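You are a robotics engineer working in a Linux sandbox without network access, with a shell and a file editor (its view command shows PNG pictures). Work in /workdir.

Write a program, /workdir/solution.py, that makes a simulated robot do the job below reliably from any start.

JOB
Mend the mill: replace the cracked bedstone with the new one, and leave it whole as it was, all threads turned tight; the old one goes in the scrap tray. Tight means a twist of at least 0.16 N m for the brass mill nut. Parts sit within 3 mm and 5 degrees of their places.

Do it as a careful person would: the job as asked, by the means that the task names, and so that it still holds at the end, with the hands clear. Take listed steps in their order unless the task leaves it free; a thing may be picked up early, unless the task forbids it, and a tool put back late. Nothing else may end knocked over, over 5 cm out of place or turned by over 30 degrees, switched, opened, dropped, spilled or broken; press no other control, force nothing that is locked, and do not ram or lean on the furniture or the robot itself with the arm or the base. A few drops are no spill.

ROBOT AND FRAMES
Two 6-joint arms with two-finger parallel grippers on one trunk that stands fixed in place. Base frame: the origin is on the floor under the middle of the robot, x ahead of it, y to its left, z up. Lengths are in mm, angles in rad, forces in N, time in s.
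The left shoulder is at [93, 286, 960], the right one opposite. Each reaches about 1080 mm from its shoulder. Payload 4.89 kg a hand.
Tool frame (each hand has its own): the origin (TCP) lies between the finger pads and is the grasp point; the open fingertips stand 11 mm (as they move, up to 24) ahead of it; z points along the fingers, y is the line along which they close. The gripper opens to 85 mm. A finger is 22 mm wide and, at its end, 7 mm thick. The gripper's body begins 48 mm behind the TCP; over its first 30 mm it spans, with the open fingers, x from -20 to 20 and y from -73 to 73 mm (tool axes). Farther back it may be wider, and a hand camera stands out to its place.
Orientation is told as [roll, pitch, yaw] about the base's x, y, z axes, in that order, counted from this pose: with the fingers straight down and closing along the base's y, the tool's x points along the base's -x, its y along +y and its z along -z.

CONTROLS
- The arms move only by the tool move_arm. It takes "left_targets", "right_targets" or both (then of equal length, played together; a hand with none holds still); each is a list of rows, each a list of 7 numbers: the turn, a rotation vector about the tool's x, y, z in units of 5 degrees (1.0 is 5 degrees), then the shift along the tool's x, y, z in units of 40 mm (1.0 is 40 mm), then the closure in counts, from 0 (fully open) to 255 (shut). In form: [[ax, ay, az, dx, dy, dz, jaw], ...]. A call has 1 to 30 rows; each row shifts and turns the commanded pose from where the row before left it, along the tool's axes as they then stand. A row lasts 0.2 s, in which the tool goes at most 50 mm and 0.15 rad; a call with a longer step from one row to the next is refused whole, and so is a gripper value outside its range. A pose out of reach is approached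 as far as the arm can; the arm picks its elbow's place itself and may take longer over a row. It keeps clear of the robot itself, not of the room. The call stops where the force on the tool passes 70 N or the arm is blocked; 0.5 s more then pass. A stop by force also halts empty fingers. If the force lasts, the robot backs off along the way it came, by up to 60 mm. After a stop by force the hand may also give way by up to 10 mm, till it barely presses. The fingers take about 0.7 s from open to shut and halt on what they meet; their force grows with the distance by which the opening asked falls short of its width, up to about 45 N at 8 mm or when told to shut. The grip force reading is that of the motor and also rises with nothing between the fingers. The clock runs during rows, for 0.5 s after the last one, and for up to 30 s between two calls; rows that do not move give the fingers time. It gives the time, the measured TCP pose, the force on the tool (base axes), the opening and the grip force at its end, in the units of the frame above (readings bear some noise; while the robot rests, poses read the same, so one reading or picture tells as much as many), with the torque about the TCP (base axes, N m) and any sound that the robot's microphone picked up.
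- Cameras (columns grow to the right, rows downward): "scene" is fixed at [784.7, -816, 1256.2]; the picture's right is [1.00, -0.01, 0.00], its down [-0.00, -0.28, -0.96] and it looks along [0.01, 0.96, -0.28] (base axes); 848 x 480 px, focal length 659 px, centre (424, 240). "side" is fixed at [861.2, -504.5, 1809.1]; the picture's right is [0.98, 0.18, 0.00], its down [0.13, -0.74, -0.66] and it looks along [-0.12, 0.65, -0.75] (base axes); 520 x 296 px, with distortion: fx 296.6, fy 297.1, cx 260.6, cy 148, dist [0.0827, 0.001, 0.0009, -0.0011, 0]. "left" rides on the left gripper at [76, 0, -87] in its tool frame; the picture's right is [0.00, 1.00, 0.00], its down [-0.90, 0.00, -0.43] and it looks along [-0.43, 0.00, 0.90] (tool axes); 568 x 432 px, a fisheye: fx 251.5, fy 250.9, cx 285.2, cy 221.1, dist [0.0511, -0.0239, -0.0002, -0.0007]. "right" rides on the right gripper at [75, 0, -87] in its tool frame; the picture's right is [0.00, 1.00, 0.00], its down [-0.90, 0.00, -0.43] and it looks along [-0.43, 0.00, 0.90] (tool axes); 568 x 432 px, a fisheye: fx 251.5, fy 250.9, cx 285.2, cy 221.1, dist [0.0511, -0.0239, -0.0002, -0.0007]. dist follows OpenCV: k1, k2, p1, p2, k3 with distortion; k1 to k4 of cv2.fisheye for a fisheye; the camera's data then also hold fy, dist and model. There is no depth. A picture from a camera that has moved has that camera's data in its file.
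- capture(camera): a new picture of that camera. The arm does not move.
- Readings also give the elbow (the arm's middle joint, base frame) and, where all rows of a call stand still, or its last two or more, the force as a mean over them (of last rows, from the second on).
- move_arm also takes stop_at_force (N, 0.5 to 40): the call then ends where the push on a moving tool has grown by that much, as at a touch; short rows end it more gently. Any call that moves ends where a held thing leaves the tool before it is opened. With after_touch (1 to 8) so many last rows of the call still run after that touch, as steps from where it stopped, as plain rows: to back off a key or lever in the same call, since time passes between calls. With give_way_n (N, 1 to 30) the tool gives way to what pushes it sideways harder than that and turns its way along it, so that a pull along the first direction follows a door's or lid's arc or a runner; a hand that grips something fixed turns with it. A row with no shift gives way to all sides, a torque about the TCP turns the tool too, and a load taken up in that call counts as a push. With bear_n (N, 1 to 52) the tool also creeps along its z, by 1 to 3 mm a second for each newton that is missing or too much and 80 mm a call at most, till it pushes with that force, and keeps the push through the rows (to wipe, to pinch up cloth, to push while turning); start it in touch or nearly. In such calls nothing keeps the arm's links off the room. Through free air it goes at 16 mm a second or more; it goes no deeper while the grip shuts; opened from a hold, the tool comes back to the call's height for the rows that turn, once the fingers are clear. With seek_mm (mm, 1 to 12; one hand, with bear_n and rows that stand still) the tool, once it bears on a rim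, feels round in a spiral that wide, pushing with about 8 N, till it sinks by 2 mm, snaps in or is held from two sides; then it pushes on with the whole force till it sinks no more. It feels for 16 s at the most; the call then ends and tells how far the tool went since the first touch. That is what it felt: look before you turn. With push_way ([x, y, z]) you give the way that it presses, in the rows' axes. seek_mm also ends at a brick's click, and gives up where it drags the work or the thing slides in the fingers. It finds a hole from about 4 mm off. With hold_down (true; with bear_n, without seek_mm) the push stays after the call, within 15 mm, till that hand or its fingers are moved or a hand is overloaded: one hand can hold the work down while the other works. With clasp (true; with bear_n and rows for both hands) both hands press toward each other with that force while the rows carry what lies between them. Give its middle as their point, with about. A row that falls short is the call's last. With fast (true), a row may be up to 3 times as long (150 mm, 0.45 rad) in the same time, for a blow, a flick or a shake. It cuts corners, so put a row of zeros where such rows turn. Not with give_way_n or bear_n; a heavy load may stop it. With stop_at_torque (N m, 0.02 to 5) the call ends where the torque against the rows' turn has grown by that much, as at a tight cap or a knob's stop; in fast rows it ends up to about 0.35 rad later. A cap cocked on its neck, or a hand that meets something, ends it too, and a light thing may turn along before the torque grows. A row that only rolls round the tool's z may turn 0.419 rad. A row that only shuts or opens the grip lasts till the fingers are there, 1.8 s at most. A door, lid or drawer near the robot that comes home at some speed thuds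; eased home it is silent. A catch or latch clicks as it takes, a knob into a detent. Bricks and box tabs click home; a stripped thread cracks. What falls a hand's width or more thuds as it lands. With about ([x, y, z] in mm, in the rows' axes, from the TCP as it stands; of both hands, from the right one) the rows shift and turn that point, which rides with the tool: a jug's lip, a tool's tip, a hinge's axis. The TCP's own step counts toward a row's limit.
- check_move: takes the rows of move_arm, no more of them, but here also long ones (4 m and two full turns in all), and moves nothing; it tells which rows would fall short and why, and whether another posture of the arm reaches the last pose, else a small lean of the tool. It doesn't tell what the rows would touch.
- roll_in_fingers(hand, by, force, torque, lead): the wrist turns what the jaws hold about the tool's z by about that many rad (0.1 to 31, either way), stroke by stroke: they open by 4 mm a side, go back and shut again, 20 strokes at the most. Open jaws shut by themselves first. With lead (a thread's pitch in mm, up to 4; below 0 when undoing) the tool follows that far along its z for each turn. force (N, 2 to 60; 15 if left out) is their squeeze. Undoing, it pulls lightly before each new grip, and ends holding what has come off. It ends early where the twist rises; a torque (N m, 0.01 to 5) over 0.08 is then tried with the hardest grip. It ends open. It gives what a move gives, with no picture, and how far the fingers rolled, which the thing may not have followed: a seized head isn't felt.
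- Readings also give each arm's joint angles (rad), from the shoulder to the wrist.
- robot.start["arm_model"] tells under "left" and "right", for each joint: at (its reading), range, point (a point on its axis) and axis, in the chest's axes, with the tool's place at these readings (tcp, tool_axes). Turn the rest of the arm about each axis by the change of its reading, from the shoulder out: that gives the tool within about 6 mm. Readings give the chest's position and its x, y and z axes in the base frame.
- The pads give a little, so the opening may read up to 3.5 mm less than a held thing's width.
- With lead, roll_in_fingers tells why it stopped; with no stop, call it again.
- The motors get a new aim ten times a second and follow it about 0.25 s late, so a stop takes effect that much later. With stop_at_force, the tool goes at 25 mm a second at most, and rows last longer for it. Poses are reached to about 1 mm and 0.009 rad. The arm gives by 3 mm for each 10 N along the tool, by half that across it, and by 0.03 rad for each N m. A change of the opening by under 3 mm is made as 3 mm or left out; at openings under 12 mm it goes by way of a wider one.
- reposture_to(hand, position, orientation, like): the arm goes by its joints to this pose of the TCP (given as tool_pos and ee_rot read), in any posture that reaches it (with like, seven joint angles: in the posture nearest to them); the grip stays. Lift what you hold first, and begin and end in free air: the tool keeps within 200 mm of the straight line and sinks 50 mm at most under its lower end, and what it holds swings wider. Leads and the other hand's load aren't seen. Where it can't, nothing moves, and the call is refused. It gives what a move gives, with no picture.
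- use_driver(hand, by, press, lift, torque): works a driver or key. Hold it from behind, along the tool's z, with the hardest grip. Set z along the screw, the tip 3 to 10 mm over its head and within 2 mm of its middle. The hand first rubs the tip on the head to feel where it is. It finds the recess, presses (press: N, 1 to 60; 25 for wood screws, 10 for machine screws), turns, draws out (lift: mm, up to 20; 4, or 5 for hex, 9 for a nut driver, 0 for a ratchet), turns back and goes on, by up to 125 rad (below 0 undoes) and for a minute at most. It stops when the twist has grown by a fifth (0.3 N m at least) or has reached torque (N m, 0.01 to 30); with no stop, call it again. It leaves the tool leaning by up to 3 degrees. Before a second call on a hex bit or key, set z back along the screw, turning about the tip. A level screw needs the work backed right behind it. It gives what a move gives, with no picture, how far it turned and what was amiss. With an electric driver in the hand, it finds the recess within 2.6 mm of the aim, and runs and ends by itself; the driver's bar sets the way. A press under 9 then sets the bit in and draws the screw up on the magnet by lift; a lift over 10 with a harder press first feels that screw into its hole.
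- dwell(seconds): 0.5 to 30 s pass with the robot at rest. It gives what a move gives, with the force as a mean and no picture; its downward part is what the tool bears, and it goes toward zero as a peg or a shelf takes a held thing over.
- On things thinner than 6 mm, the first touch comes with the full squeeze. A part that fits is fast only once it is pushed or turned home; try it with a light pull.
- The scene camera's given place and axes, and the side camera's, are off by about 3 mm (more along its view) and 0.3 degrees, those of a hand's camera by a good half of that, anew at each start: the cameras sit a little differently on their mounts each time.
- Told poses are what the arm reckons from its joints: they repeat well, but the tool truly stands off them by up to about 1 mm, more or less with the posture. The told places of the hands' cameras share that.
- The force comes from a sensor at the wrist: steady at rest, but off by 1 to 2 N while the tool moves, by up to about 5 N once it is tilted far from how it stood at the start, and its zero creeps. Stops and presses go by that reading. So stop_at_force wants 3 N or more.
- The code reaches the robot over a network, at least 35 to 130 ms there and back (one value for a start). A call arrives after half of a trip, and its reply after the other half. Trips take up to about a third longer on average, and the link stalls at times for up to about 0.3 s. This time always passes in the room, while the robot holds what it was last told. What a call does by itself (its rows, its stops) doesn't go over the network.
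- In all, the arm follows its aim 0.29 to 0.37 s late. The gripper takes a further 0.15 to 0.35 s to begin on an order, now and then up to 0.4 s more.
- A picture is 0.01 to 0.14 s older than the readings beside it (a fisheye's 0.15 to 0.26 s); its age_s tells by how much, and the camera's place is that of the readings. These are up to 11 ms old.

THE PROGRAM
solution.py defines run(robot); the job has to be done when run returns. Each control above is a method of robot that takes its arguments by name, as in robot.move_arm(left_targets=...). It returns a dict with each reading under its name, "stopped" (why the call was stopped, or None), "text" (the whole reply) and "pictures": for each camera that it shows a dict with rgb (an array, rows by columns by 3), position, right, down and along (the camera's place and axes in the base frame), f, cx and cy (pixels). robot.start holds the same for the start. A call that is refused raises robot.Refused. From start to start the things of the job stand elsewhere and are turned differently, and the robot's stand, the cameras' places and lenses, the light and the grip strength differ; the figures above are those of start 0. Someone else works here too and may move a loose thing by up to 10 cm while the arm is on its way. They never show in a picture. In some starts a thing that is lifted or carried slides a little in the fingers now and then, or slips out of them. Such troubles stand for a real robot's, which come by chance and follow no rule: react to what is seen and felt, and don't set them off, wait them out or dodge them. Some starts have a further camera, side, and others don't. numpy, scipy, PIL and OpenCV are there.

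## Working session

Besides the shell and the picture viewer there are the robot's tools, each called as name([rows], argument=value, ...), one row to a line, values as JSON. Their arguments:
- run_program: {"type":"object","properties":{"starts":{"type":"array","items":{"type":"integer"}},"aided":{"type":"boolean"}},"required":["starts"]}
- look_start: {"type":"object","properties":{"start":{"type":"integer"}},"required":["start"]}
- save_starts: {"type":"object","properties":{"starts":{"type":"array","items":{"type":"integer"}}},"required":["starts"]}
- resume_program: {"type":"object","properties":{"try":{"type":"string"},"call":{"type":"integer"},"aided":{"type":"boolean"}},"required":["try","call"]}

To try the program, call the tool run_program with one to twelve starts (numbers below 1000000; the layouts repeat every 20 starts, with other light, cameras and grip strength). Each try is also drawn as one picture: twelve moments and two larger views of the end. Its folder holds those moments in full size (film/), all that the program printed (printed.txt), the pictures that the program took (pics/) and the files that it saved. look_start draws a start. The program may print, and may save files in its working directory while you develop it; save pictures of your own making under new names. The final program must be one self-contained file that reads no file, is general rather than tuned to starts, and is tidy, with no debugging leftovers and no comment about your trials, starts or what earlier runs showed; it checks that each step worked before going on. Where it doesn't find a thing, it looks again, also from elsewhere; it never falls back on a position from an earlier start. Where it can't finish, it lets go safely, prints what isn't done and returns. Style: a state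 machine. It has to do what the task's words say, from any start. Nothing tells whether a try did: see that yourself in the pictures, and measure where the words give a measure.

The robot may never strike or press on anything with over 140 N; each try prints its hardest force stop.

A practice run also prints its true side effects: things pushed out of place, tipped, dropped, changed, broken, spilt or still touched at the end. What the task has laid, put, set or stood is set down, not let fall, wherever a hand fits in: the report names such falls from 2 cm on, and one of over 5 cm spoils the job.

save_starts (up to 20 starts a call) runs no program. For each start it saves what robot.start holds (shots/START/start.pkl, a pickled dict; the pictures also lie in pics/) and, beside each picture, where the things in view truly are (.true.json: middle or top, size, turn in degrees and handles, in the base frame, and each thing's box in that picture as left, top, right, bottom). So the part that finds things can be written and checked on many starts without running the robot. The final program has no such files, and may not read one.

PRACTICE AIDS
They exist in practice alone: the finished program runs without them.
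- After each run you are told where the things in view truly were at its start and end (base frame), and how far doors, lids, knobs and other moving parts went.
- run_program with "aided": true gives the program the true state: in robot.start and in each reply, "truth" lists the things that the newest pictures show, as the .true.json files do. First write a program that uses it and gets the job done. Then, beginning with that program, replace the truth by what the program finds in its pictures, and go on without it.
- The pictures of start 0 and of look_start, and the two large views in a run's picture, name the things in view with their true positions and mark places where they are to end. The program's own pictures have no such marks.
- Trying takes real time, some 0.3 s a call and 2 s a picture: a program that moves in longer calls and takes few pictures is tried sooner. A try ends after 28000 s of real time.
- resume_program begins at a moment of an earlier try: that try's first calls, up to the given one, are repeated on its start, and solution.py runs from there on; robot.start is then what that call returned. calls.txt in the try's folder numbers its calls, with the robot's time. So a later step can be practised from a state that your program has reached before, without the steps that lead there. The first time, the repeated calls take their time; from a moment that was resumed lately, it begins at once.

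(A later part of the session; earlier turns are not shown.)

View /workdir/v/m.png

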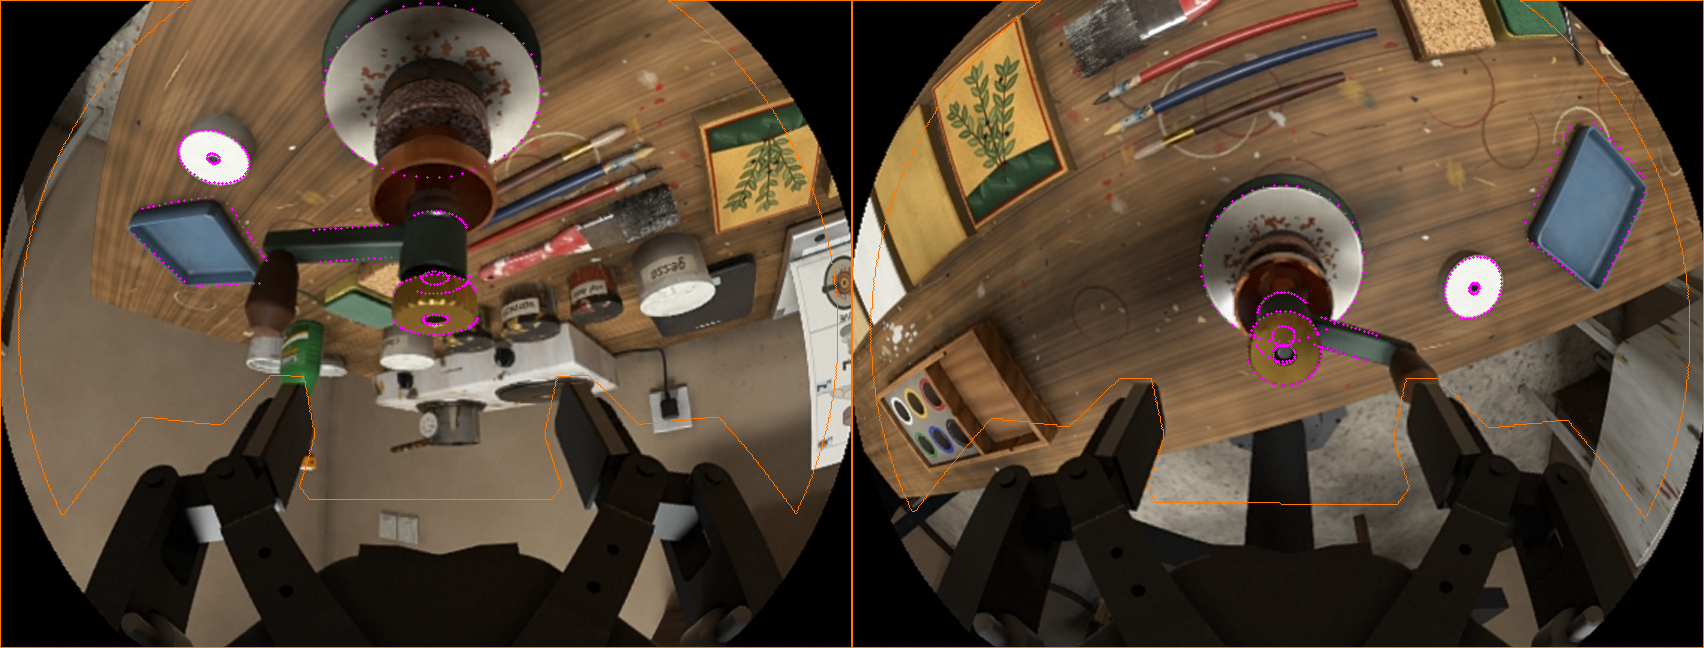

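```bash
cd /workdir/dev; ls -la . src; cat src/10_shapes.py
```

```text
.:
total 68
drwxr-xr-x 3 agent agent 4096 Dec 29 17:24 .
drwxr-xr-x 9 agent agent 4096 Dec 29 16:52 ..
-rw-r--r-- 1 agent agent 1869 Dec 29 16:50 cam.py
-rw-r--r-- 1 agent agent 1047 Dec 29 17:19 crops.py
-rw-r--r-- 1 agent agent 1666 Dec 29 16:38 e1.py
-rw-r--r-- 1 agent agent 8427 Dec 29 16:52 e2.py
-rw-r--r-- 1 agent agent  890 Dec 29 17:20 e3.py
-rw-r--r-- 1 agent agent  910 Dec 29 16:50 mont.py
-rwxr-xr-x 1 agent agent  345 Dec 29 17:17 short.sh
drwxr-xr-x 2 agent agent 4096 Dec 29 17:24 src
-rw-r--r-- 1 agent agent 2732 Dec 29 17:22 stats.py
-rw-r--r-- 1 agent agent 1772 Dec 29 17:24 t1.py
-rw-r--r-- 1 agent agent 1324 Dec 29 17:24 vt.py
-rw-r--r-- 1 agent agent 2258 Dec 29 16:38 xlib.py

src:
total 32
drwxr-xr-x 2 agent agent  4096 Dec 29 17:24 .
drwxr-xr-x 3 agent agent  4096 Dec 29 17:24 ..
-rw-r--r-- 1 agent agent  5402 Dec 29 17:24 10_shapes.py
-rw-r--r-- 1 agent agent 11425 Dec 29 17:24 20_vision.py
-rw-r--r-- 1 agent agent  1054 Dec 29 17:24 30_hand_shape.py
"""Mend the pigment mill: swap its cracked bedstone for the new one.

The mill is a stack of parts on an upright spindle, closed by a brass nut. One hand takes the
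stack apart, parks the parts on clear wood, lays the cracked stone in the scrap tray and builds
the stack up again on the new stone. Lengths are in mm, angles in rad, forces in N.
"""
import itertools
import math
from dataclasses import dataclass, replace
from enum import Enum, auto

import cv2
import numpy as np
from scipy import ndimage
from scipy.optimize import least_squares
from scipy.spatial.transform import Rotation

UP = np.array([0.0, 0.0, 1.0])


# ---------------------------------------------------------------- the things of the job

@dataclass(frozen=True)
class Shape:
    """A kind of thing. Heights count from its own underside; `seat` counts from the bench."""
    name: str
    colour: str
    radius: float
    height: float
    wall: float = None      # where the wall that has the top's colour begins, if it has one
    bore: float = 0.0
    seat: float = 0.0       # height of the underside when the part is on the mill
    tips: float = 3.0       # how high the fingertips stay in a grip
    lean: float = 0.0       # how the hand leans to keep its body off the spindle


SPINDLE_TOP = 168.0
THREAD_PITCH = 1.25
CRANK_ARM = 62.0
CRANK_ARM_WIDTH = 12.0
CRANK_ARM_HEIGHT = 8.0
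KNOB_RADIUS = 10.0
KNOB_HEIGHT = 44.0
FOOT_RADIUS = 66.0
TRAY_HALF = np.array([65.0, 55.0])
TRAY_WALL = 3.0
TRAY_FLOOR = 4.0
NOMINAL_BENCH = 800.0
STONE_LEAN = 0.75

MILL = Shape("mill", "pale", 59.0, 44.0)
TRAY = Shape("scrap tray", "blue", 85.0, 22.0, wall=0.0)
OLD_STONE = Shape("cracked bedstone", "grey", 28.0, 22.0, wall=0.0, bore=5.0, seat=40.0, tips=4.0, lean=STONE_LEAN)
NEW_STONE = Shape("new bedstone", "white", 28.0, 22.0, bore=5.0, seat=40.0, tips=4.0, lean=STONE_LEAN)
RUNNER = Shape("runner stone", "pink", 28.0, 22.0, bore=5.0, seat=62.0, lean=STONE_LEAN)
HOPPER = Shape("hopper", "copper", 27.0, 34.0, wall=25.0, bore=5.0, seat=84.0, tips=22.0)
COLLAR = Shape("collar", "steel", 12.0, 14.0, bore=5.0, seat=118.0)
CRANK = Shape("crank", "green", 13.0, 22.0, wall=0.0, bore=5.0, seat=132.0, tips=4.0)
NUT = Shape("nut", "brass", 15.0, 16.0, wall=6.0, bore=4.5, seat=155.0)
UPPER_PARTS = [RUNNER, HOPPER, COLLAR, CRANK, NUT]


def heading(angle):
    """Level unit vectors at these angles about the vertical."""
    return np.stack([np.cos(angle), np.sin(angle), np.zeros_like(angle, dtype=float)], -1)


def wrap(angle):
    return (angle + math.pi) % math.tau - math.pi


def apart(a, b):
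    """Level distance between points."""
    return np.linalg.norm(np.asarray(a)[..., :2] - np.asarray(b)[..., :2], axis=-1)


def ring(radius, height, count=48):
    return radius * heading(np.linspace(0, math.tau, count, endpoint=False)) + height * UP


@dataclass(frozen=True, eq=False)
class Thing:
    """A shape standing upright; `base` is the point under its axis."""
    shape: Shape
    base: np.ndarray
    yaw: float = 0.0
    quality: float = 0.0

    def gap(self, points):
        """Level distance of points from the thing's footprint, negative inside it."""
        offset = points[..., :2] - self.base[:2]
        cos, sin = math.cos(self.yaw), math.sin(self.yaw)
        along, across = offset @ [cos, sin], offset @ [-sin, cos]
        if self.shape is TRAY:
            return np.maximum(abs(along) - TRAY_HALF[0], abs(across) - TRAY_HALF[1])
        gap = np.hypot(along, across) - self.shape.radius
        if self.shape is CRANK:
            arm = np.hypot(along - np.clip(along, 0, CRANK_ARM), across) - CRANK_ARM_WIDTH / 2
            return np.minimum(gap, arm)
        return gap

    def outline(self, eye):
        """Contours seen from `eye`, each as (points, outward directions, colour inside)."""
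        shape = self.shape
        along, across = heading(self.yaw), heading(self.yaw + math.pi / 2)
        if shape is TRAY:
            spread = np.linspace(-0.8, 0.8, 12)[:, None]
            sides = [(sign * a, half, b * other) for sign in (1, -1)
                     for a, b, (half, other) in ((along, across, TRAY_HALF), (across, along, TRAY_HALF[::-1]))]
            edge = np.vstack([out * half + spread * run for out, half, run in sides])
            outward = np.repeat([out for out, _, _ in sides], len(spread), 0)
        else:
            outward = ring(1.0, 0.0)
            if shape is CRANK:
                outward = outward[outward @ along < 0.6]
            edge = shape.radius * outward
        top = np.full(len(edge), shape.height)
        foot = top if shape.wall is None else np.full(len(edge), shape.wall)
        if shape is CRANK:
            run = np.linspace(shape.radius + 5, CRANK_ARM - KNOB_RADIUS - 3, 14)[:, None] * along
            sides = np.repeat([across, -across], len(run), 0)
            edge = np.vstack([edge, np.vstack([run, run]) + sides * CRANK_ARM_WIDTH / 2])
            outward = np.vstack([outward, sides])
            top, foot = np.r_[top, [CRANK_ARM_HEIGHT] * len(sides)], np.r_[foot, [0.0] * len(sides)]
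        wall_shows = np.sum((eye - self.base - edge) * outward, 1) > 0
        contours = [(self.base + edge + np.where(wall_shows, foot, top)[:, None] * UP, outward, shape.colour)]
        if shape.bore:
            contours.append((self.base + ring(shape.bore, shape.height, 24), ring(1.0, 0.0, 24), "shade"))
        return contours
```

```bash
cd /workdir/dev; cat src/20_vision.py src/30_hand_shape.py
```

```text
# ---------------------------------------------------------------- seeing

def ramp(value, low, high):
    return np.clip((value - low) / (high - low), 0.0, 1.0)


# How well a pixel suits a colour, from its log redness, blueness and lightness against the bench's wood.
COLOURS = {
    "wood": lambda r, b, l: ramp(np.hypot(r, 0.75 * (b - 0.01)), 0.12, 0.06),
    "pale": lambda r, b, l: ramp(b, 0.08, 0.2) * ramp(r, -0.36, -0.28) * ramp(l, -0.45, 0.15),
    "white": lambda r, b, l: ramp(b, 0.08, 0.2) * ramp(r, -0.4, -0.32) * ramp(r, -0.06, -0.14) * ramp(l, 0.05, 0.6),
    "grey": lambda r, b, l: ramp(b, 0.06, 0.2) * ramp(r, -0.4, -0.3) * ramp(l, 0.6, 0.3),
    "steel": lambda r, b, l: ramp(b - r, 0.08, 0.36) * ramp(r, -0.4, -0.3),
    "pink": lambda r, b, l: ramp(b, 0.06, 0.2) * ramp(r, -0.2, -0.1) * ramp(l, -0.6, 0.0),
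    "copper": lambda r, b, l: ramp(r, 0.1, 0.3),
    "brass": lambda r, b, l: np.maximum(ramp(b, -0.08, -0.3) * ramp(r, 0.35, 0.2), ramp(l, 0.55, 0.85)),
    "green": lambda r, b, l: ramp(r, -0.18, -0.34) * ramp(b, 0.46, 0.38),
    "blue": lambda r, b, l: ramp(b, 0.25, 0.42) * ramp(r, -0.25, -0.38),
    "shade": lambda r, b, l: -l / 0.7,
}


class View:
    """A picture with the place and lens of its camera."""

    def __init__(self, picture):
        self.picture = picture
        self.remount(np.zeros(6))
        rgb = cv2.GaussianBlur(picture["rgb"].astype(np.float32), (0, 0), 0.7) + 6
        tone = np.log(np.dstack([rgb[..., 0] / rgb[..., 1], rgb[..., 2] / rgb[..., 1], rgb.mean(2)]))
        woody = (abs(tone[..., 0] - 0.25) < 0.14) & (abs(tone[..., 1] + 0.36) < 0.15) & (tone[..., 2] > 3.3)
        self.tone = tone - (np.median(tone[woody], 0) if woody.sum() > 500 else np.float32([0.25, -0.34, 4.5]))
        self.covered = np.zeros(rgb.shape[:2], np.uint8)
        if picture.get("model") == "fisheye":
            rows, columns = np.indices(self.covered.shape)
            self.covered[np.hypot(columns - picture["cx"], rows - picture["cy"]) > 0.48 * rgb.shape[1]] = 1
        self.paints = {}

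    def remount(self, mount):
        """Correct the told place by a shift and a turn, both in the camera's own axes."""
        told = np.array([self.picture[axis] for axis in ("right", "down", "along")], float)
        self.eye = self.picture["position"] + mount[:3] @ told
        self.axes = Rotation.from_rotvec(mount[3:]).as_matrix().T @ told

    def project(self, points):
        lens = self.picture
        x, y, z = np.moveaxis((points - self.eye) @ self.axes.T, -1, 0)
        if lens.get("model") == "fisheye":
            off = np.hypot(x, y) + 1e-9
            angle = np.minimum(np.arctan2(off, z), 1.5)
            scale = angle * np.polyval([*lens["dist"][::-1], 1.0], angle ** 2) / off
            u, v = x * scale, y * scale
        else:
            u, v = x / np.maximum(z, 1.0), y / np.maximum(z, 1.0)
            if "dist" in lens:
                k1, k2, p1, p2, k3 = lens["dist"]
                r2 = np.minimum(u * u + v * v, 4.0)
                gain = 1 + r2 * (k1 + r2 * (k2 + r2 * k3))
                u, v = (u * gain + 2 * p1 * u * v + p2 * (r2 + 2 * u * u),
                        v * gain + 2 * p2 * u * v + p1 * (r2 + 2 * v * v))
        return np.stack([lens["cx"] + lens["f"] * u, lens["cy"] + lens.get("fy", lens["f"]) * v], -1)

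    def silhouette(self, bodies):
        """Mask of the pixels that these convex bodies, each given by points on it, take up."""
        mask = np.zeros_like(self.covered)
        for points in bodies:
            pixels = np.clip(self.project(points), -3000, 3000).round().astype(np.int32)
            cv2.fillConvexPoly(mask, cv2.convexHull(pixels), 1)
        return cv2.dilate(mask, np.ones((5, 5), np.uint8))

    def cover(self, bodies):
        """From now on, leave out what these bodies hide."""
        self.covered |= self.silhouette(bodies)
        self.paints.clear()

    def paint(self, colour):
        """How well each pixel suits the colour; NaN where the view is covered."""
        if colour not in self.paints:
            tone = cv2.GaussianBlur(self.tone, (0, 0), 1.0) if colour in ("pink", "wood") else self.tone
            paint = cv2.GaussianBlur(COLOURS[colour](*np.moveaxis(tone, -1, 0)).astype(np.float32), (0, 0), 0.8)
            self.paints[colour] = np.where(self.covered, np.float32("nan"), paint)
        return self.paints[colour]

    def read(self, colour, points):
        return sample(self.paint(colour), self.project(points))


def sample(image, pixels):
    """Interpolated values of a one-channel image; NaN outside it."""
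    flat = np.clip(pixels, -9, 9999).reshape(-1, 2).astype(np.float32)
    padded = np.vstack([flat, np.zeros((-len(flat) % 512, 2), np.float32)]).reshape(-1, 512, 2)
    values = cv2.remap(image, padded, None, cv2.INTER_LINEAR, borderValue=math.nan)
    return values.ravel()[:len(flat)].reshape(pixels.shape[:-1])


def known_mean(values, axis, least=0.0):
    """Mean of the values that are known, as if at least that share of them were, the rest being zero."""
    count = np.maximum(np.isfinite(values).sum(axis), max(least * np.shape(values)[axis], 1))
    return np.nansum(values, axis) / count


def plane_grid(centre, span, cell):
    """Level square grid of points about `centre`, indexed [x, y]."""
    steps = np.arange(-round(span / cell), round(span / cell) + 1) * cell
    return centre + np.stack([*np.meshgrid(steps, steps, indexing="ij"), np.zeros((len(steps),) * 2)], -1)


def peaks(score, count, spacing):
    """Indices of the highest local maxima."""
    tops = np.argwhere((score == ndimage.maximum_filter(score, spacing)) & (score > score.min()))
    return [tuple(tops[i]) for i in np.argsort(-score[tuple(tops.T)])[:count]]


def contrasts(view, thing, moves):
    """Colour step across each contour point, for each small move (dx, dy, dz, dyaw) of the thing."""
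    found = []
    for points, outward, colour in thing.outline(view.eye):
        pixels = view.project(points)
        tangent = view.project(points + 0.2 * np.cross(UP, outward)) - pixels
        normal = tangent[:, ::-1] * [1, -1] / (np.linalg.norm(tangent, axis=1, keepdims=True) + 1e-9)
        normal *= np.sign(np.sum(normal * (view.project(points + 0.2 * outward) - pixels), 1, keepdims=True))
        swing = np.cross(UP, points - thing.base)
        slopes = np.array([(view.project(points + 0.01 * way) - pixels) / 0.01 for way in (*np.eye(3), swing)])
        moved = pixels + np.tensordot(moves, slopes, 1)
        paint = view.paint(colour)
        found.append(np.clip(sample(paint, moved - 1.6 * normal) - sample(paint, moved + 1.6 * normal), -1, 1))
    return np.hstack(found)


def align(views, thing, step=2.0, free_height=False):
    """Slide the thing's outline onto the pictures; its quality is the mean colour step across it."""
    turns = thing.shape in (TRAY, CRANK)
    taps = np.arange(-3, 4)
    grid = np.array(list(itertools.product(taps, taps, taps if free_height else [0], taps / 55 if turns else [0])))
    for size in (step, step / 2, step / 4, 0.2):
        moves = grid * size
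        score = known_mean(np.hstack([contrasts(view, thing, moves) for view in views]), 1, 0.6 / len(views))
        best = np.argmax(score - 1e-6 * np.abs(grid).sum(1))
        thing = Thing(thing.shape, thing.base + moves[best, :3], thing.yaw + moves[best, 3], float(score[best]))
    return thing


def locate(views, shape, centre, span):
    """The best match for an upright shape on the level of `centre`, within `span` of it, or None."""
    cell = 4.0 if shape in (TRAY, MILL) else 2.0
    level = {TRAY: 14.0, CRANK: 12.0}.get(shape, shape.height)
    grid = plane_grid(centre + level * UP, span + shape.radius + 20, cell)
    patch = plane_grid(np.zeros(3), 20 + (CRANK_ARM + 10 if shape is CRANK else shape.radius), cell)
    yaws = {TRAY: np.arange(12) * math.pi / 12, CRANK: np.arange(32) * math.tau / 32}.get(shape, [0.0])
    paints = np.array([view.read(shape.colour, grid) for view in views])
    seen, paint = np.float32(np.isfinite(paints).sum(0)), np.nansum(paints, 0)

    def share(region):
        kernel = np.float32(region) / region.sum()
        blur = lambda image: cv2.filter2D(image, -1, kernel, borderType=cv2.BORDER_CONSTANT)
        return blur(paint) / np.maximum(blur(seen), 0.6)

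    scores = []
    for yaw in yaws:
        gap = Thing(shape, np.zeros(3), yaw).gap(patch)
        inside = (gap < 0) & (gap > -22) if shape is MILL else gap < 0
        scores.append(share(inside) - share((gap > 4) & (gap < 16)))
    score = np.where(apart(grid, centre) <= span, np.max(scores, 0), -1.0)
    found = [align(views, Thing(shape, grid[i] - level * UP, yaws[np.argmax([s[i] for s in scores])]))
             for i in peaks(score, 4, 9) if score[i] > 0.12]
    return max(found, key=lambda thing: thing.quality, default=None)


def mill_candidates(views, bench):
    """Places where the pictures show the mill's bands of colour over one another, likeliest first."""
    grid = plane_grid(np.array([700.0, 0.0, bench]), 800, 8.0)[45:-45]
    bands = (("wood", 88, 0), ("green", 63, 9), ("pale", 48, 42), ("copper", 24, 107))
    score = np.zeros(grid.shape[:2])
    for view in views:
        towards = np.arctan2(view.eye[1] - grid[..., 1], view.eye[0] - grid[..., 0])
        arc = heading(towards[..., None] + np.linspace(-1.1, 1.1, 5))
        shares = [known_mean(view.read(colour, grid[:, :, None] + radius * arc + height * UP), -1)
                  for colour, radius, height in bands]
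        score += np.prod(np.array(shares) + 0.05, 0) ** 0.5
    return [grid[i] for i in peaks(ndimage.gaussian_filter(score, 1.0), 4, 15)]


def crank_yaw(views, mill):
    """The way that the crank points on the mill, as a thing, by the green of its arm."""
    base = mill.base + CRANK.seat * UP
    yaws = np.radians(np.arange(0, 360, 1.0))
    run = np.linspace(20, CRANK_ARM - 14, 12)[:, None]

    def strip(aside):
        points = base + run * heading(yaws)[:, None] + aside * heading(yaws + math.pi / 2)[:, None] + 3 * UP
        return known_mean(np.hstack([view.read("green", points) for view in views]), 1)

    half = CRANK_ARM_WIDTH / 2
    score = (strip(half - 2) + strip(2 - half) - strip(half + 4) - strip(-half - 4)) / 2
    score = ndimage.gaussian_filter1d(score, 2.0, mode="wrap")
    return Thing(CRANK, base, wrap(yaws[np.argmax(score)]), float(score.max()))


def calibrate(views, mill):
    """Fit the camera's mounting error and the mill's place to where the views show the dish and the nut.

    Returns the mounting error and the mill; the views are corrected by it."""
    marks = []
    for view in views:
        for shape, seat in ((MILL, 0.0), (NUT, NUT.seat)):
            found = align([view], Thing(shape, mill.base + seat * UP), free_height=shape is MILL)
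            if found.quality > 0.35:
                marks.append((view, seat + shape.height, view.project(found.base + shape.height * UP)))

    def misfit(x):
        for view in views:
            view.remount(x[:6] * [1, 1, 1, 0.001, 0.001, 0.001])
        errors = [(view.project(mill.base + x[6:] + height * UP) - pixel) / 0.7 for view, height, pixel in marks]
        return np.concatenate([*errors, x / [1.5, 1.5, 2.5, 5, 5, 5, 20, 20, 10]])

    x = least_squares(misfit, np.zeros(9), loss="soft_l1").x
    misfit(x)
    return x[:6] * [1, 1, 1, 0.001, 0.001, 0.001], replace(mill, base=mill.base + x[6:])


# ---------------------------------------------------------------- the hand's shape and the arm's reach

FULL_OPENING = 85.3
TOOL_DOWN = np.diag([-1.0, 1.0, -1.0])


def fingertip(opening):
    """How far the fingertips stand ahead of the TCP: their links swing forward as they close."""
    return math.sqrt(57.15 ** 2 - (opening / 2 - 5.2) ** 2) - 32.2


def hand_bodies(opening):
    """Convex pieces of the gripper that its camera can see, as points in the tool frame."""
    half, tip = opening / 2, fingertip(opening)

    def slab(*sections):
        corners = [[(x, y, z) for x in (-depth, depth) for y in span] for depth, span, z in sections]
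        return np.vstack([np.linspace(a, b, 5).reshape(-1, 3) for a, b in zip(corners, corners[1:])])

    pad = slab((11.5, (half - 1, half + 8), tip), (14, (half - 1, half + 14), tip - 38))
    links = slab((20, (half - 2, half + 32), tip - 36), (20, (2, 75), -70), (20, (2, 75), -95))
    return [pad, links, pad * [1, -1, 1], links * [1, -1, 1], slab((20, (-42, 42), -47), (38, (-42, 42), -90))]
```

```bash
cd /workdir/dev; cat xlib.py e2.py; cat vt.py t1.py mont.py short.sh
```

```text
import math, pickle
import numpy as np, cv2
from scipy.spatial.transform import Rotation as Rot
R0 = np.diag([-1.0, 1.0, -1.0])
UP = np.array([0, 0, 1.0])
def tool_axes(azimuth, lean=0.0):
    return Rot.from_euler('xyz', [0, -lean, azimuth]).as_matrix() @ R0
class Bot:
    def __init__(s, robot):
        s.r = robot; s.last = dict(robot.start); s.jaw = {'left': 0, 'right': 0}; s.n = 0; s.log=[]
    def upd(s, rep):
        s.last.update(rep); s.log.append({k:v for k,v in rep.items() if k!='pictures'}); return rep
    def pose(s, h):
        return np.array(s.last[h+'_tool_pos'], float), Rot.from_euler('xyz', s.last[h+'_ee_rot']).as_matrix() @ R0
    def rows(s, h, p, R, jaw, step=45.0, turn=0.14):
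        p0, Ra = s.pose(h)
        if R is None: R = Ra
        rv = Rot.from_matrix(Ra.T @ R).as_rotvec()
        n = max(1, math.ceil(np.linalg.norm(p-p0)/step), math.ceil(np.linalg.norm(rv)/turn))
        out = []; Rc = Ra
        for i in range(n):
            out.append([*(rv/n/math.radians(5)), *(Rc.T @ (p-p0)/n/40), jaw])
            Rc = Rc @ Rot.from_rotvec(rv/n).as_matrix()
        return [[float(x) for x in r] for r in out]
    def go(s, h, p, R=None, jaw=None, step=45.0, turn=0.14, still=0, **kw):
        if jaw is not None: s.jaw[h] = jaw
        rows = s.rows(h, np.array(p, float), R, s.jaw[h], step, turn) + [[0,0,0,0,0,0,s.jaw[h]]]*still
        for i in range(0, len(rows), 30):
            rep = s.upd(s.r.move_arm(**{h+'_targets': rows[i:i+30]}, **kw))
            if rep['stopped']: break
        return rep
    def grip(s, h, jaw):
        s.jaw[h] = jaw
        return s.upd(s.r.move_arm(**{h+'_targets': [[0,0,0,0,0,0,jaw]]}))
    def show(s, h, tag=''):
        L = s.last
        print(tag, 't', L['t'], L[h+'_tool_pos'], L[h+'_ee_rot'], 'F', L[h+'_wrist_force'], 'T', L[h+'_ft_torque'], 'open', L[h+'_opening'], L[h+'_grip_force'], L.get('stopped'))
    def snap(s, cam, name):
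        rep = s.r.capture(camera=cam)
        d = dict(rep['pictures'][cam]); d['truth'] = rep.get('truth'); d['state'] = {k:v for k,v in s.last.items() if k not in('pictures','truth')}
        pickle.dump(d, open(name+'.pkl', 'wb'))
        return d
def thing(rep, name):
    for t in rep['truth']:
        if t['name'] == name: return t
import time
def counts(w): return float(np.clip(255*(1-w/85.3),0,255))
def tip(w): return 11+57.15*(math.sqrt(1-((w/2-5.2)/57.15)**2)-0.7555)
PARTS={'brass mill nut':(30,155,3,0),'green crank':(25,132,4,0),'steel collar':(24,118,3,0),'copper hopper':(54,84,22,0),
       'red runner stone':(56,62,19,43),'cracked bedstone':(56,40,20,43),'bedstone':(56,40,20,43)}
def grasp_pose(name, base, az, lean=None):
    w,_,gz,ln=PARTS[name]
    if lean is not None: ln=lean
    R=tool_axes(az,math.radians(ln))
    if ln==0: return base+UP*(gz+tip(w)),R
    return base+UP*gz-8*R[:,2],R
def run(robot):
    t0=time.time()
    b = Bot(robot)
    m = np.array(thing(robot.start, 'green mill')['centre'][:2]+[800.0])
    h='left' if m[1]>0 else 'right'; sg=1 if h=='left' else -1
    e1=np.array([1,-1,0])/2**.5 if sg>0 else np.array([0,-1.,0]); e2=np.cross(UP,e1)
    def radial(p,s=sg):
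        d=p[:2]-[60,420*s]; return math.atan2(d[1],d[0])+s*math.asin(134/np.linalg.norm(d))
    known={t['name']:t for t in robot.start['truth']}
    def tr(*names):
        for t in b.last.get('truth') or []: known[t['name']]=t
        print('   ',[(n.split()[-1],known[n].get('centre',known[n].get('top')),known[n]['yaw'],known[n].get('tilt')) for n in names])
    def snap(name):
        d=b.snap(h,name); b.last['truth']=d['truth']
    def at(n):
        tr(n); return np.array(known[n]['centre'][:2]+[800.0])
    def extra(rep): print('   ',rep['stopped'],'|',rep['text'].split('chest axes')[-1].split('\n',1)[1:], rep['text'].split('t: ')[0][:200])
    az=radial(m); u=np.array([math.cos(az),math.sin(az),0])
    for i,s in enumerate((-160,160)):
        b.go(h,m+e1*s+UP*330,tool_axes(az)); snap('s%d'%i)
    m=at('green mill')
    b.go(h,m+UP*205,tool_axes(az,0.75)); snap('c0')
    b.go(h,m+UP*220,tool_axes(az)); snap('c1')
    b.go(h,m+UP*220,tool_axes(az+2.1),turn=0.14); snap('c2')
    b.go(h,m+UP*220,tool_axes(az),turn=0.14)
    b.go(h,m+UP*220,tool_axes(az-2.1),turn=0.14); snap('c3')
    m=at('green mill')
    b.go(h,m+UP*205,jaw=255); b.show(h,'over')
    rep=b.go(h,m+UP*185,step=2,stop_at_force=4); b.show(h,'touch'); extra(rep)
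    b.go(h,m+UP*205); b.go(h,m+UP*205,jaw=counts(44),still=2)
    b.go(h,m+UP*182,step=15); b.go(h,m+UP*182); b.show(h,'at nut')
    def rows(r,**k): return b.upd(robot.move_arm(**{h+'_targets':r},**k))
    def roll(a,dz,jaw):
        n=math.ceil(abs(a)/0.41); return [[0,0,a/n/math.radians(5),0,0,dz/n/40,jaw]]*n
    shut,opn=counts(20),counts(40)
    rows(roll(2.75-2.1,0,opn)); b.show(h,'wound'); print(b.last[h+'_joint angles'])
    total=0
    for k in range(10):
        b.grip(h,shut); b.show(h,'grip')
        # tool z points down: undoing is a negative roll
        if k==0:
            rows(roll(-0.4,-0.08,shut)); b.show(h,' first'); rows(roll(-2.35,-0.47,shut)); b.show(h,' half'); rows(roll(-2.75,-0.55,shut))
        else: rows(roll(-5.5,-1.09,shut))
        total+=5.5; b.show(h,' turned %.1f'%total)
        f0=b.last[h+'_wrist_force'][2]
        rows([[0,0,0,0,0,-1.5/40,shut]]); b.show(h,' pull'); tr('brass mill nut','green mill','green crank')
        if b.last[h+'_wrist_force'][2]>-1.5 and k>2:
            rows([[0,0,0,0,0,-1.5/40,shut]]); b.show(h,' pull2')
            if b.last[h+'_wrist_force'][2]>-1.5: break
            rows([[0,0,0,0,0,1.5/40,shut]])
        rows([[0,0,0,0,0,1.5/40,shut]]); b.grip(h,opn); rows(roll(5.5,0,opn))
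    spots={'brass mill nut':(120,85),'green crank':(-120,75),'steel collar':(-10,-115),'copper hopper':(-190,0),'red runner stone':(-130,-80)}
    spots={n:m+e1*a+e2*c for n,(a,c) in spots.items()}
    crank_yaw=math.radians(known['green crank']['yaw']); caz=crank_yaw+(math.pi if math.cos(crank_yaw-az)<-0.2 else 0)
    def setdown(n,base,a,lean=None):
        p,R=grasp_pose(n,base,a,lean)
        b.go(h,[p[0],p[1],b.pose(h)[0][2]],R); b.go(h,p+UP*10,step=35)
        rep=b.go(h,p-UP*5,step=2.5,stop_at_force=4); b.show(h,'down '+n+' want %.1f'%p[2]); extra(rep)
        b.grip(h,counts(PARTS[n][0]+16)); b.go(h,p+UP*50); snap('put_'+n.split()[-1]); tr(n,'green mill')
    def lift(n):
        p,R=b.pose(h); top=p+UP*(168+15-PARTS[n][1])
        rep=b.go(h,top,step=5,stop_at_force=8); b.show(h,'lifted '+n); extra(rep); snap('off_'+n.split()[0]+n.split()[-1]); tr(n,'green mill')
    b.go(h,b.pose(h)[0]+UP*25,step=5,stop_at_force=8); b.show(h,'nut up')
    q=b.last[h+'_joint angles'][6]
    rows(roll(2.75,0,shut)); snap('off_nut'); tr('brass mill nut')
    setdown('brass mill nut',spots['brass mill nut'],az)
    for n in ('green crank','steel collar','copper hopper','red runner stone','cracked bedstone'):
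        a=caz if 'crank' in n else az
        m=at('green mill')
        p,R=grasp_pose(n,m+UP*PARTS[n][1],a)
        c=b.pose(h)[0]; b.go(h,[c[0],c[1],1020]); b.go(h,[p[0],p[1],1020],R,jaw=counts(PARTS[n][0]+16)); snap('pre_'+n.split()[0]+n.split()[-1])
        b.go(h,p+UP*15,step=30); rep=b.go(h,p,step=5,stop_at_force=6); b.show(h,'at '+n); b.go(h,p)
        b.grip(h,counts(PARTS[n][0]-10)); b.show(h,'gripped'); lift(n)
        if n in spots: setdown(n,spots[n],a)
        else:
            tr('scrap'); t=np.array(known['scrap']['top']); d=t-[60,420*sg,804]; d/=np.linalg.norm(d)
            if np.linalg.norm(t[:2]-[60,420*sg])>1030: t=t-d*22
            setdown(n,t,radial(t))
    for k,n in enumerate(('bedstone','red runner stone','copper hopper','steel collar','green crank','brass mill nut')):
        a=caz if 'crank' in n else az
        s=at(n)
        if 'crank' in n: y=math.radians(known[n]['yaw']); s=s-31*np.array([math.cos(y),math.sin(y),0])
        p,R=grasp_pose(n,s,radial(s) if k==0 else a)
        c=b.pose(h)[0]; b.go(h,[c[0],c[1],1020]); b.go(h,[p[0],p[1],1020],R,jaw=counts(PARTS[n][0]+16)); b.go(h,p+UP*60); snap('see_'+n.split()[-1])
        s2=at(n)
        if 'crank' not in n and np.linalg.norm(s2-s)>2:
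            print('MOVED',s,s2); p,R=grasp_pose(n,s2,radial(s2) if k==0 else a); b.go(h,p+UP*60,R)
        b.go(h,p,step=15); b.go(h,p); b.grip(h,counts(PARTS[n][0]-10)); b.show(h,'gripped '+n); tr(n)
        m=at('green mill')
        g,R=grasp_pose(n,m+UP*168,a)
        b.go(h,[p[0],p[1],g[2]+15]); b.go(h,g+UP*15,R); b.go(h,g+UP*15,R); snap('on_'+n.split()[-1]); tr(n,'green mill'); b.show(h,'hover')
        if b.last[h+'_opening']<PARTS[n][0]-6: print('LOST'); b.snap('scene','lost'); return
        if k in (1,3):
            for off in (3.0,2.0,1.2):
                o=R[:,1]*off
                b.go(h,g+o+UP*3); b.go(h,g+o+UP*3); rep=b.go(h,g+o-UP*10,step=1.5,stop_at_force=4); b.show(h,'try off %.1f dz %.1f'%(off,b.pose(h)[0][2]-g[2])); tr(n,'green mill')
                if off==3.0:
                    way=(b.pose(h)[1].T@-UP).tolist()
                    rep=rows([[0,0,0,0,0,0,b.jaw[h]]]*3,bear_n=8,seek_mm=5,push_way=way); b.show(h,'seek dz %.1f'%(b.pose(h)[0][2]-g[2])); extra(rep); tr(n,'green mill')
                c=b.pose(h)[0]; b.go(h,[c[0],c[1],g[2]+4],step=10)
            b.go(h,g+UP*4)
        else: b.go(h,g+UP*4)
        p,_=grasp_pose(n,m+UP*PARTS[n][1],a)
        rep=b.go(h,g-UP*10,step=1.5,stop_at_force=4); b.show(h,'enter dz %.1f'%(b.pose(h)[0][2]-g[2])); extra(rep)
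        if rep['stopped'] and b.pose(h)[0][2]-g[2]>-3:
            way=(b.pose(h)[1].T@-UP).tolist()
            rep=rows([[0,0,0,0,0,0,b.jaw[h]]]*3,bear_n=8,seek_mm=5,push_way=way); b.show(h,'seek dz %.1f'%(b.pose(h)[0][2]-g[2])); extra(rep)
        if 'nut' in n: break
        c=b.pose(h)[0]
        rep=b.go(h,[c[0],c[1],p[2]-4],step=4,stop_at_force=5); b.show(h,'seated want %.1f'%p[2]); extra(rep); tr(n,'green mill')
        b.grip(h,counts(PARTS[n][0]+16)); b.go(h,[c[0],c[1],1020],step=30); snap('done_'+n.split()[-1]); tr(n,'green mill')
    tr('brass mill nut'); b.jaw[h]=shut
    rep=rows(roll(-2.75,0,shut),bear_n=4); b.show(h,'back turn'); tr('brass mill nut')
    for k in range(10):
        rep=rows(roll(5.5,1.09,shut),stop_at_torque=0.12,**({'bear_n':4} if k<2 else {})); b.show(h,'screw'); extra(rep); tr('brass mill nut','green mill','green crank')
        if rep['stopped']: break
        b.grip(h,opn); rows(roll(-5.5,0,opn)); b.grip(h,shut)
    for k in range(6):
        if abs(b.last[h+'_ft_torque'][2])>0.24: break
        rows(roll(0.05,0,shut)); b.show(h,'more'); tr('brass mill nut','green mill','green crank')
    b.grip(h,opn); b.go(h,b.pose(h)[0]+UP*50); snap('end'); tr('brass mill nut','green mill','green crank')
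    print('wall',time.time()-t0)
import sys,glob,time,pickle,json; sys.path.insert(0,'/workdir/dev')
from cam import load
exec(''.join(open(f).read() for f in sorted(glob.glob('/workdir/dev/src/[1-4]*.py'))))
np.set_printoptions(precision=1,suppress=True,linewidth=200)
def mkview(c,st=None,h=None):
    v=View(c); st=st or c.get('state')
    if c.get('model')=='fisheye':
        if h is None: h=min(('left','right'),key=lambda h:np.linalg.norm(c['position']-np.array(st[h+'_tool_pos'])))
        p=np.array(st[h+'_tool_pos']); R=Rotation.from_euler('xyz',st[h+'_ee_rot']).as_matrix()@TOOL_DOWN
        v.cover([p+b@R.T for b in hand_bodies(max(0,st[h+'_opening']))]); v.p,v.R,v.opening=p,R,st[h+'_opening']
    return v
def truth(c): return {t['name']:t for t in c['truth']}
def base(t): return np.array(t['centre'][:2]+[t['foot_top_z'][0]],float)
def draw(v,things,sc=1):
    im=cv2.resize(np.ascontiguousarray(v.picture['rgb'][:,:,::-1]),None,fx=sc,fy=sc,interpolation=cv2.INTER_CUBIC)
    cs,_=cv2.findContours(cv2.resize(v.covered,None,fx=sc,fy=sc),cv2.RETR_LIST,cv2.CHAIN_APPROX_NONE); cv2.drawContours(im,cs,-1,(0,120,255),1)
    for t in things:
        if t is None: continue
        for P,_,_ in t.outline(v.eye):
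            for u in v.project(P): cv2.circle(im,tuple(((u+.5)*sc-.5).round().astype(int).tolist()),1,(255,0,255),-1)
    return im
from vt import *
out=[]
for f in sorted(glob.glob('/workdir/shots/*/start.pkl'))+sorted(glob.glob('/workdir/runs/004_*/start.pkl')):
    st=pickle.load(open(f,'rb'))
    th=truth(st) if 'truth' in st else {t['name']:t for t in json.load(open(f[:-9]+'pics/000_scene.true.json'))['things']}
    m=base(th['green mill']); t0=time.time()
    vs={k:mkview(c,st,k) for k,c in st['pictures'].items()}
    c=mill_candidates([v for k,v in vs.items() if k!='side'],800.); c2=mill_candidates([vs['scene']],800.)
    out.append('%s:%d/%d'%(f.split('/')[-2][-2:],apart(c[0],m),apart(c2[0],m)))
print(' '.join(out),time.time()-t0)
for r in sorted(glob.glob('/workdir/runs/004_*')):
    cs=[load(f'{r}/{n}.pkl') for n in 'ABCDE']; vs=[mkview(c) for c in cs]; th={}
    for c in cs: th.update(truth(c))
    m=base(th['green mill']); t0=time.time()
    mill=locate(vs[:1],MILL,m+[15,-10,0],130); e0=mill.base-m
    mount,mill2=calibrate(vs,mill)
    each=[align([v],mill2) for v in vs]; nuts=[align([v],Thing(NUT,mill2.base+155*UP)) for v in vs]
    ck=crank_yaw(vs,mill2); hi=[vs[i] for i in (0,2,3,4)]
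    s=locate(hi,NEW_STONE,mill2.base,480); t=locate(hi,TRAY,mill2.base,600)
    print(r[-2:],e0[:2],'%.2f'%mill.quality,'cal',mill2.base-m,mount*[1,1,1,1e3,1e3,1e3],'res',np.array([apart(e.base,mill2.base) for e in each]),np.array([apart(e.base,mill2.base) for e in nuts]),
      'yaw %.0f %.2f'%(wrap(ck.yaw-np.radians(th['green crank']['yaw']))*57.3,ck.quality),'stone',(s.base-base(th['bedstone']))[:2],'%.2f'%s.quality,'tray',(t.base-th['scrap']['top'])[:2],'%.0f %.2f'%((np.degrees(t.yaw)-th['scrap']['yaw']+90)%180-90,t.quality),'%.1fs'%(time.time()-t0))
cv2.imwrite('/workdir/v/m.png',np.hstack([draw(v,[mill2,s,t,ck,Thing(NUT,mill2.base+155*UP)],1.5) for v in (vs[1],vs[4])]))
import sys, cv2, numpy as np, pickle
# usage: mont.py out cols scale [crop x0,y0,x1,y1] files...
out, cols, sc = sys.argv[1], int(sys.argv[2]), float(sys.argv[3])
a = sys.argv[4:]; crop=None
ims=[]
for f in a:
    if f.count(',')==3: crop=[int(x) for x in f.split(',')]; continue
    im = cv2.imread(f) if f.endswith('png') else pickle.load(open(f,'rb'))['rgb'][:,:,::-1]
    if crop: im=im[crop[1]:crop[3],crop[0]:crop[2]]
    im=cv2.resize(np.ascontiguousarray(im),None,fx=sc,fy=sc,interpolation=cv2.INTER_CUBIC if sc>1 else cv2.INTER_AREA)
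    cv2.putText(im,f.split('/')[-1][:-4],(3,12),0,0.45,(0,255,255),1)
    ims.append(im)
H=max(i.shape[0] for i in ims); W=max(i.shape[1] for i in ims)
ims=[cv2.copyMakeBorder(i,0,H-i.shape[0],0,W-i.shape[1],0) for i in ims]
while len(ims)%cols: ims.append(np.zeros_like(ims[0]))
cv2.imwrite(out,np.vstack([np.hstack(ims[i:i+cols]) for i in range(0,len(ims),cols)]))
#!/bin/bash
sed -E -e 's/stopped in row ([0-9]+) \((left|right) hand\): /STOP\1:/g' -e 's/the force on the tool changed by as much as was asked; the commanded pose now lies on the row.s line, as far along as the tool got/force/g' -e 's/\.0([],) ])/\1/g' -e 's/, /,/g' -e 's/ None$//' "$1" | grep -v -E '^ +(None|STOP).* \| ' | cut -c1-${2:-170}
```

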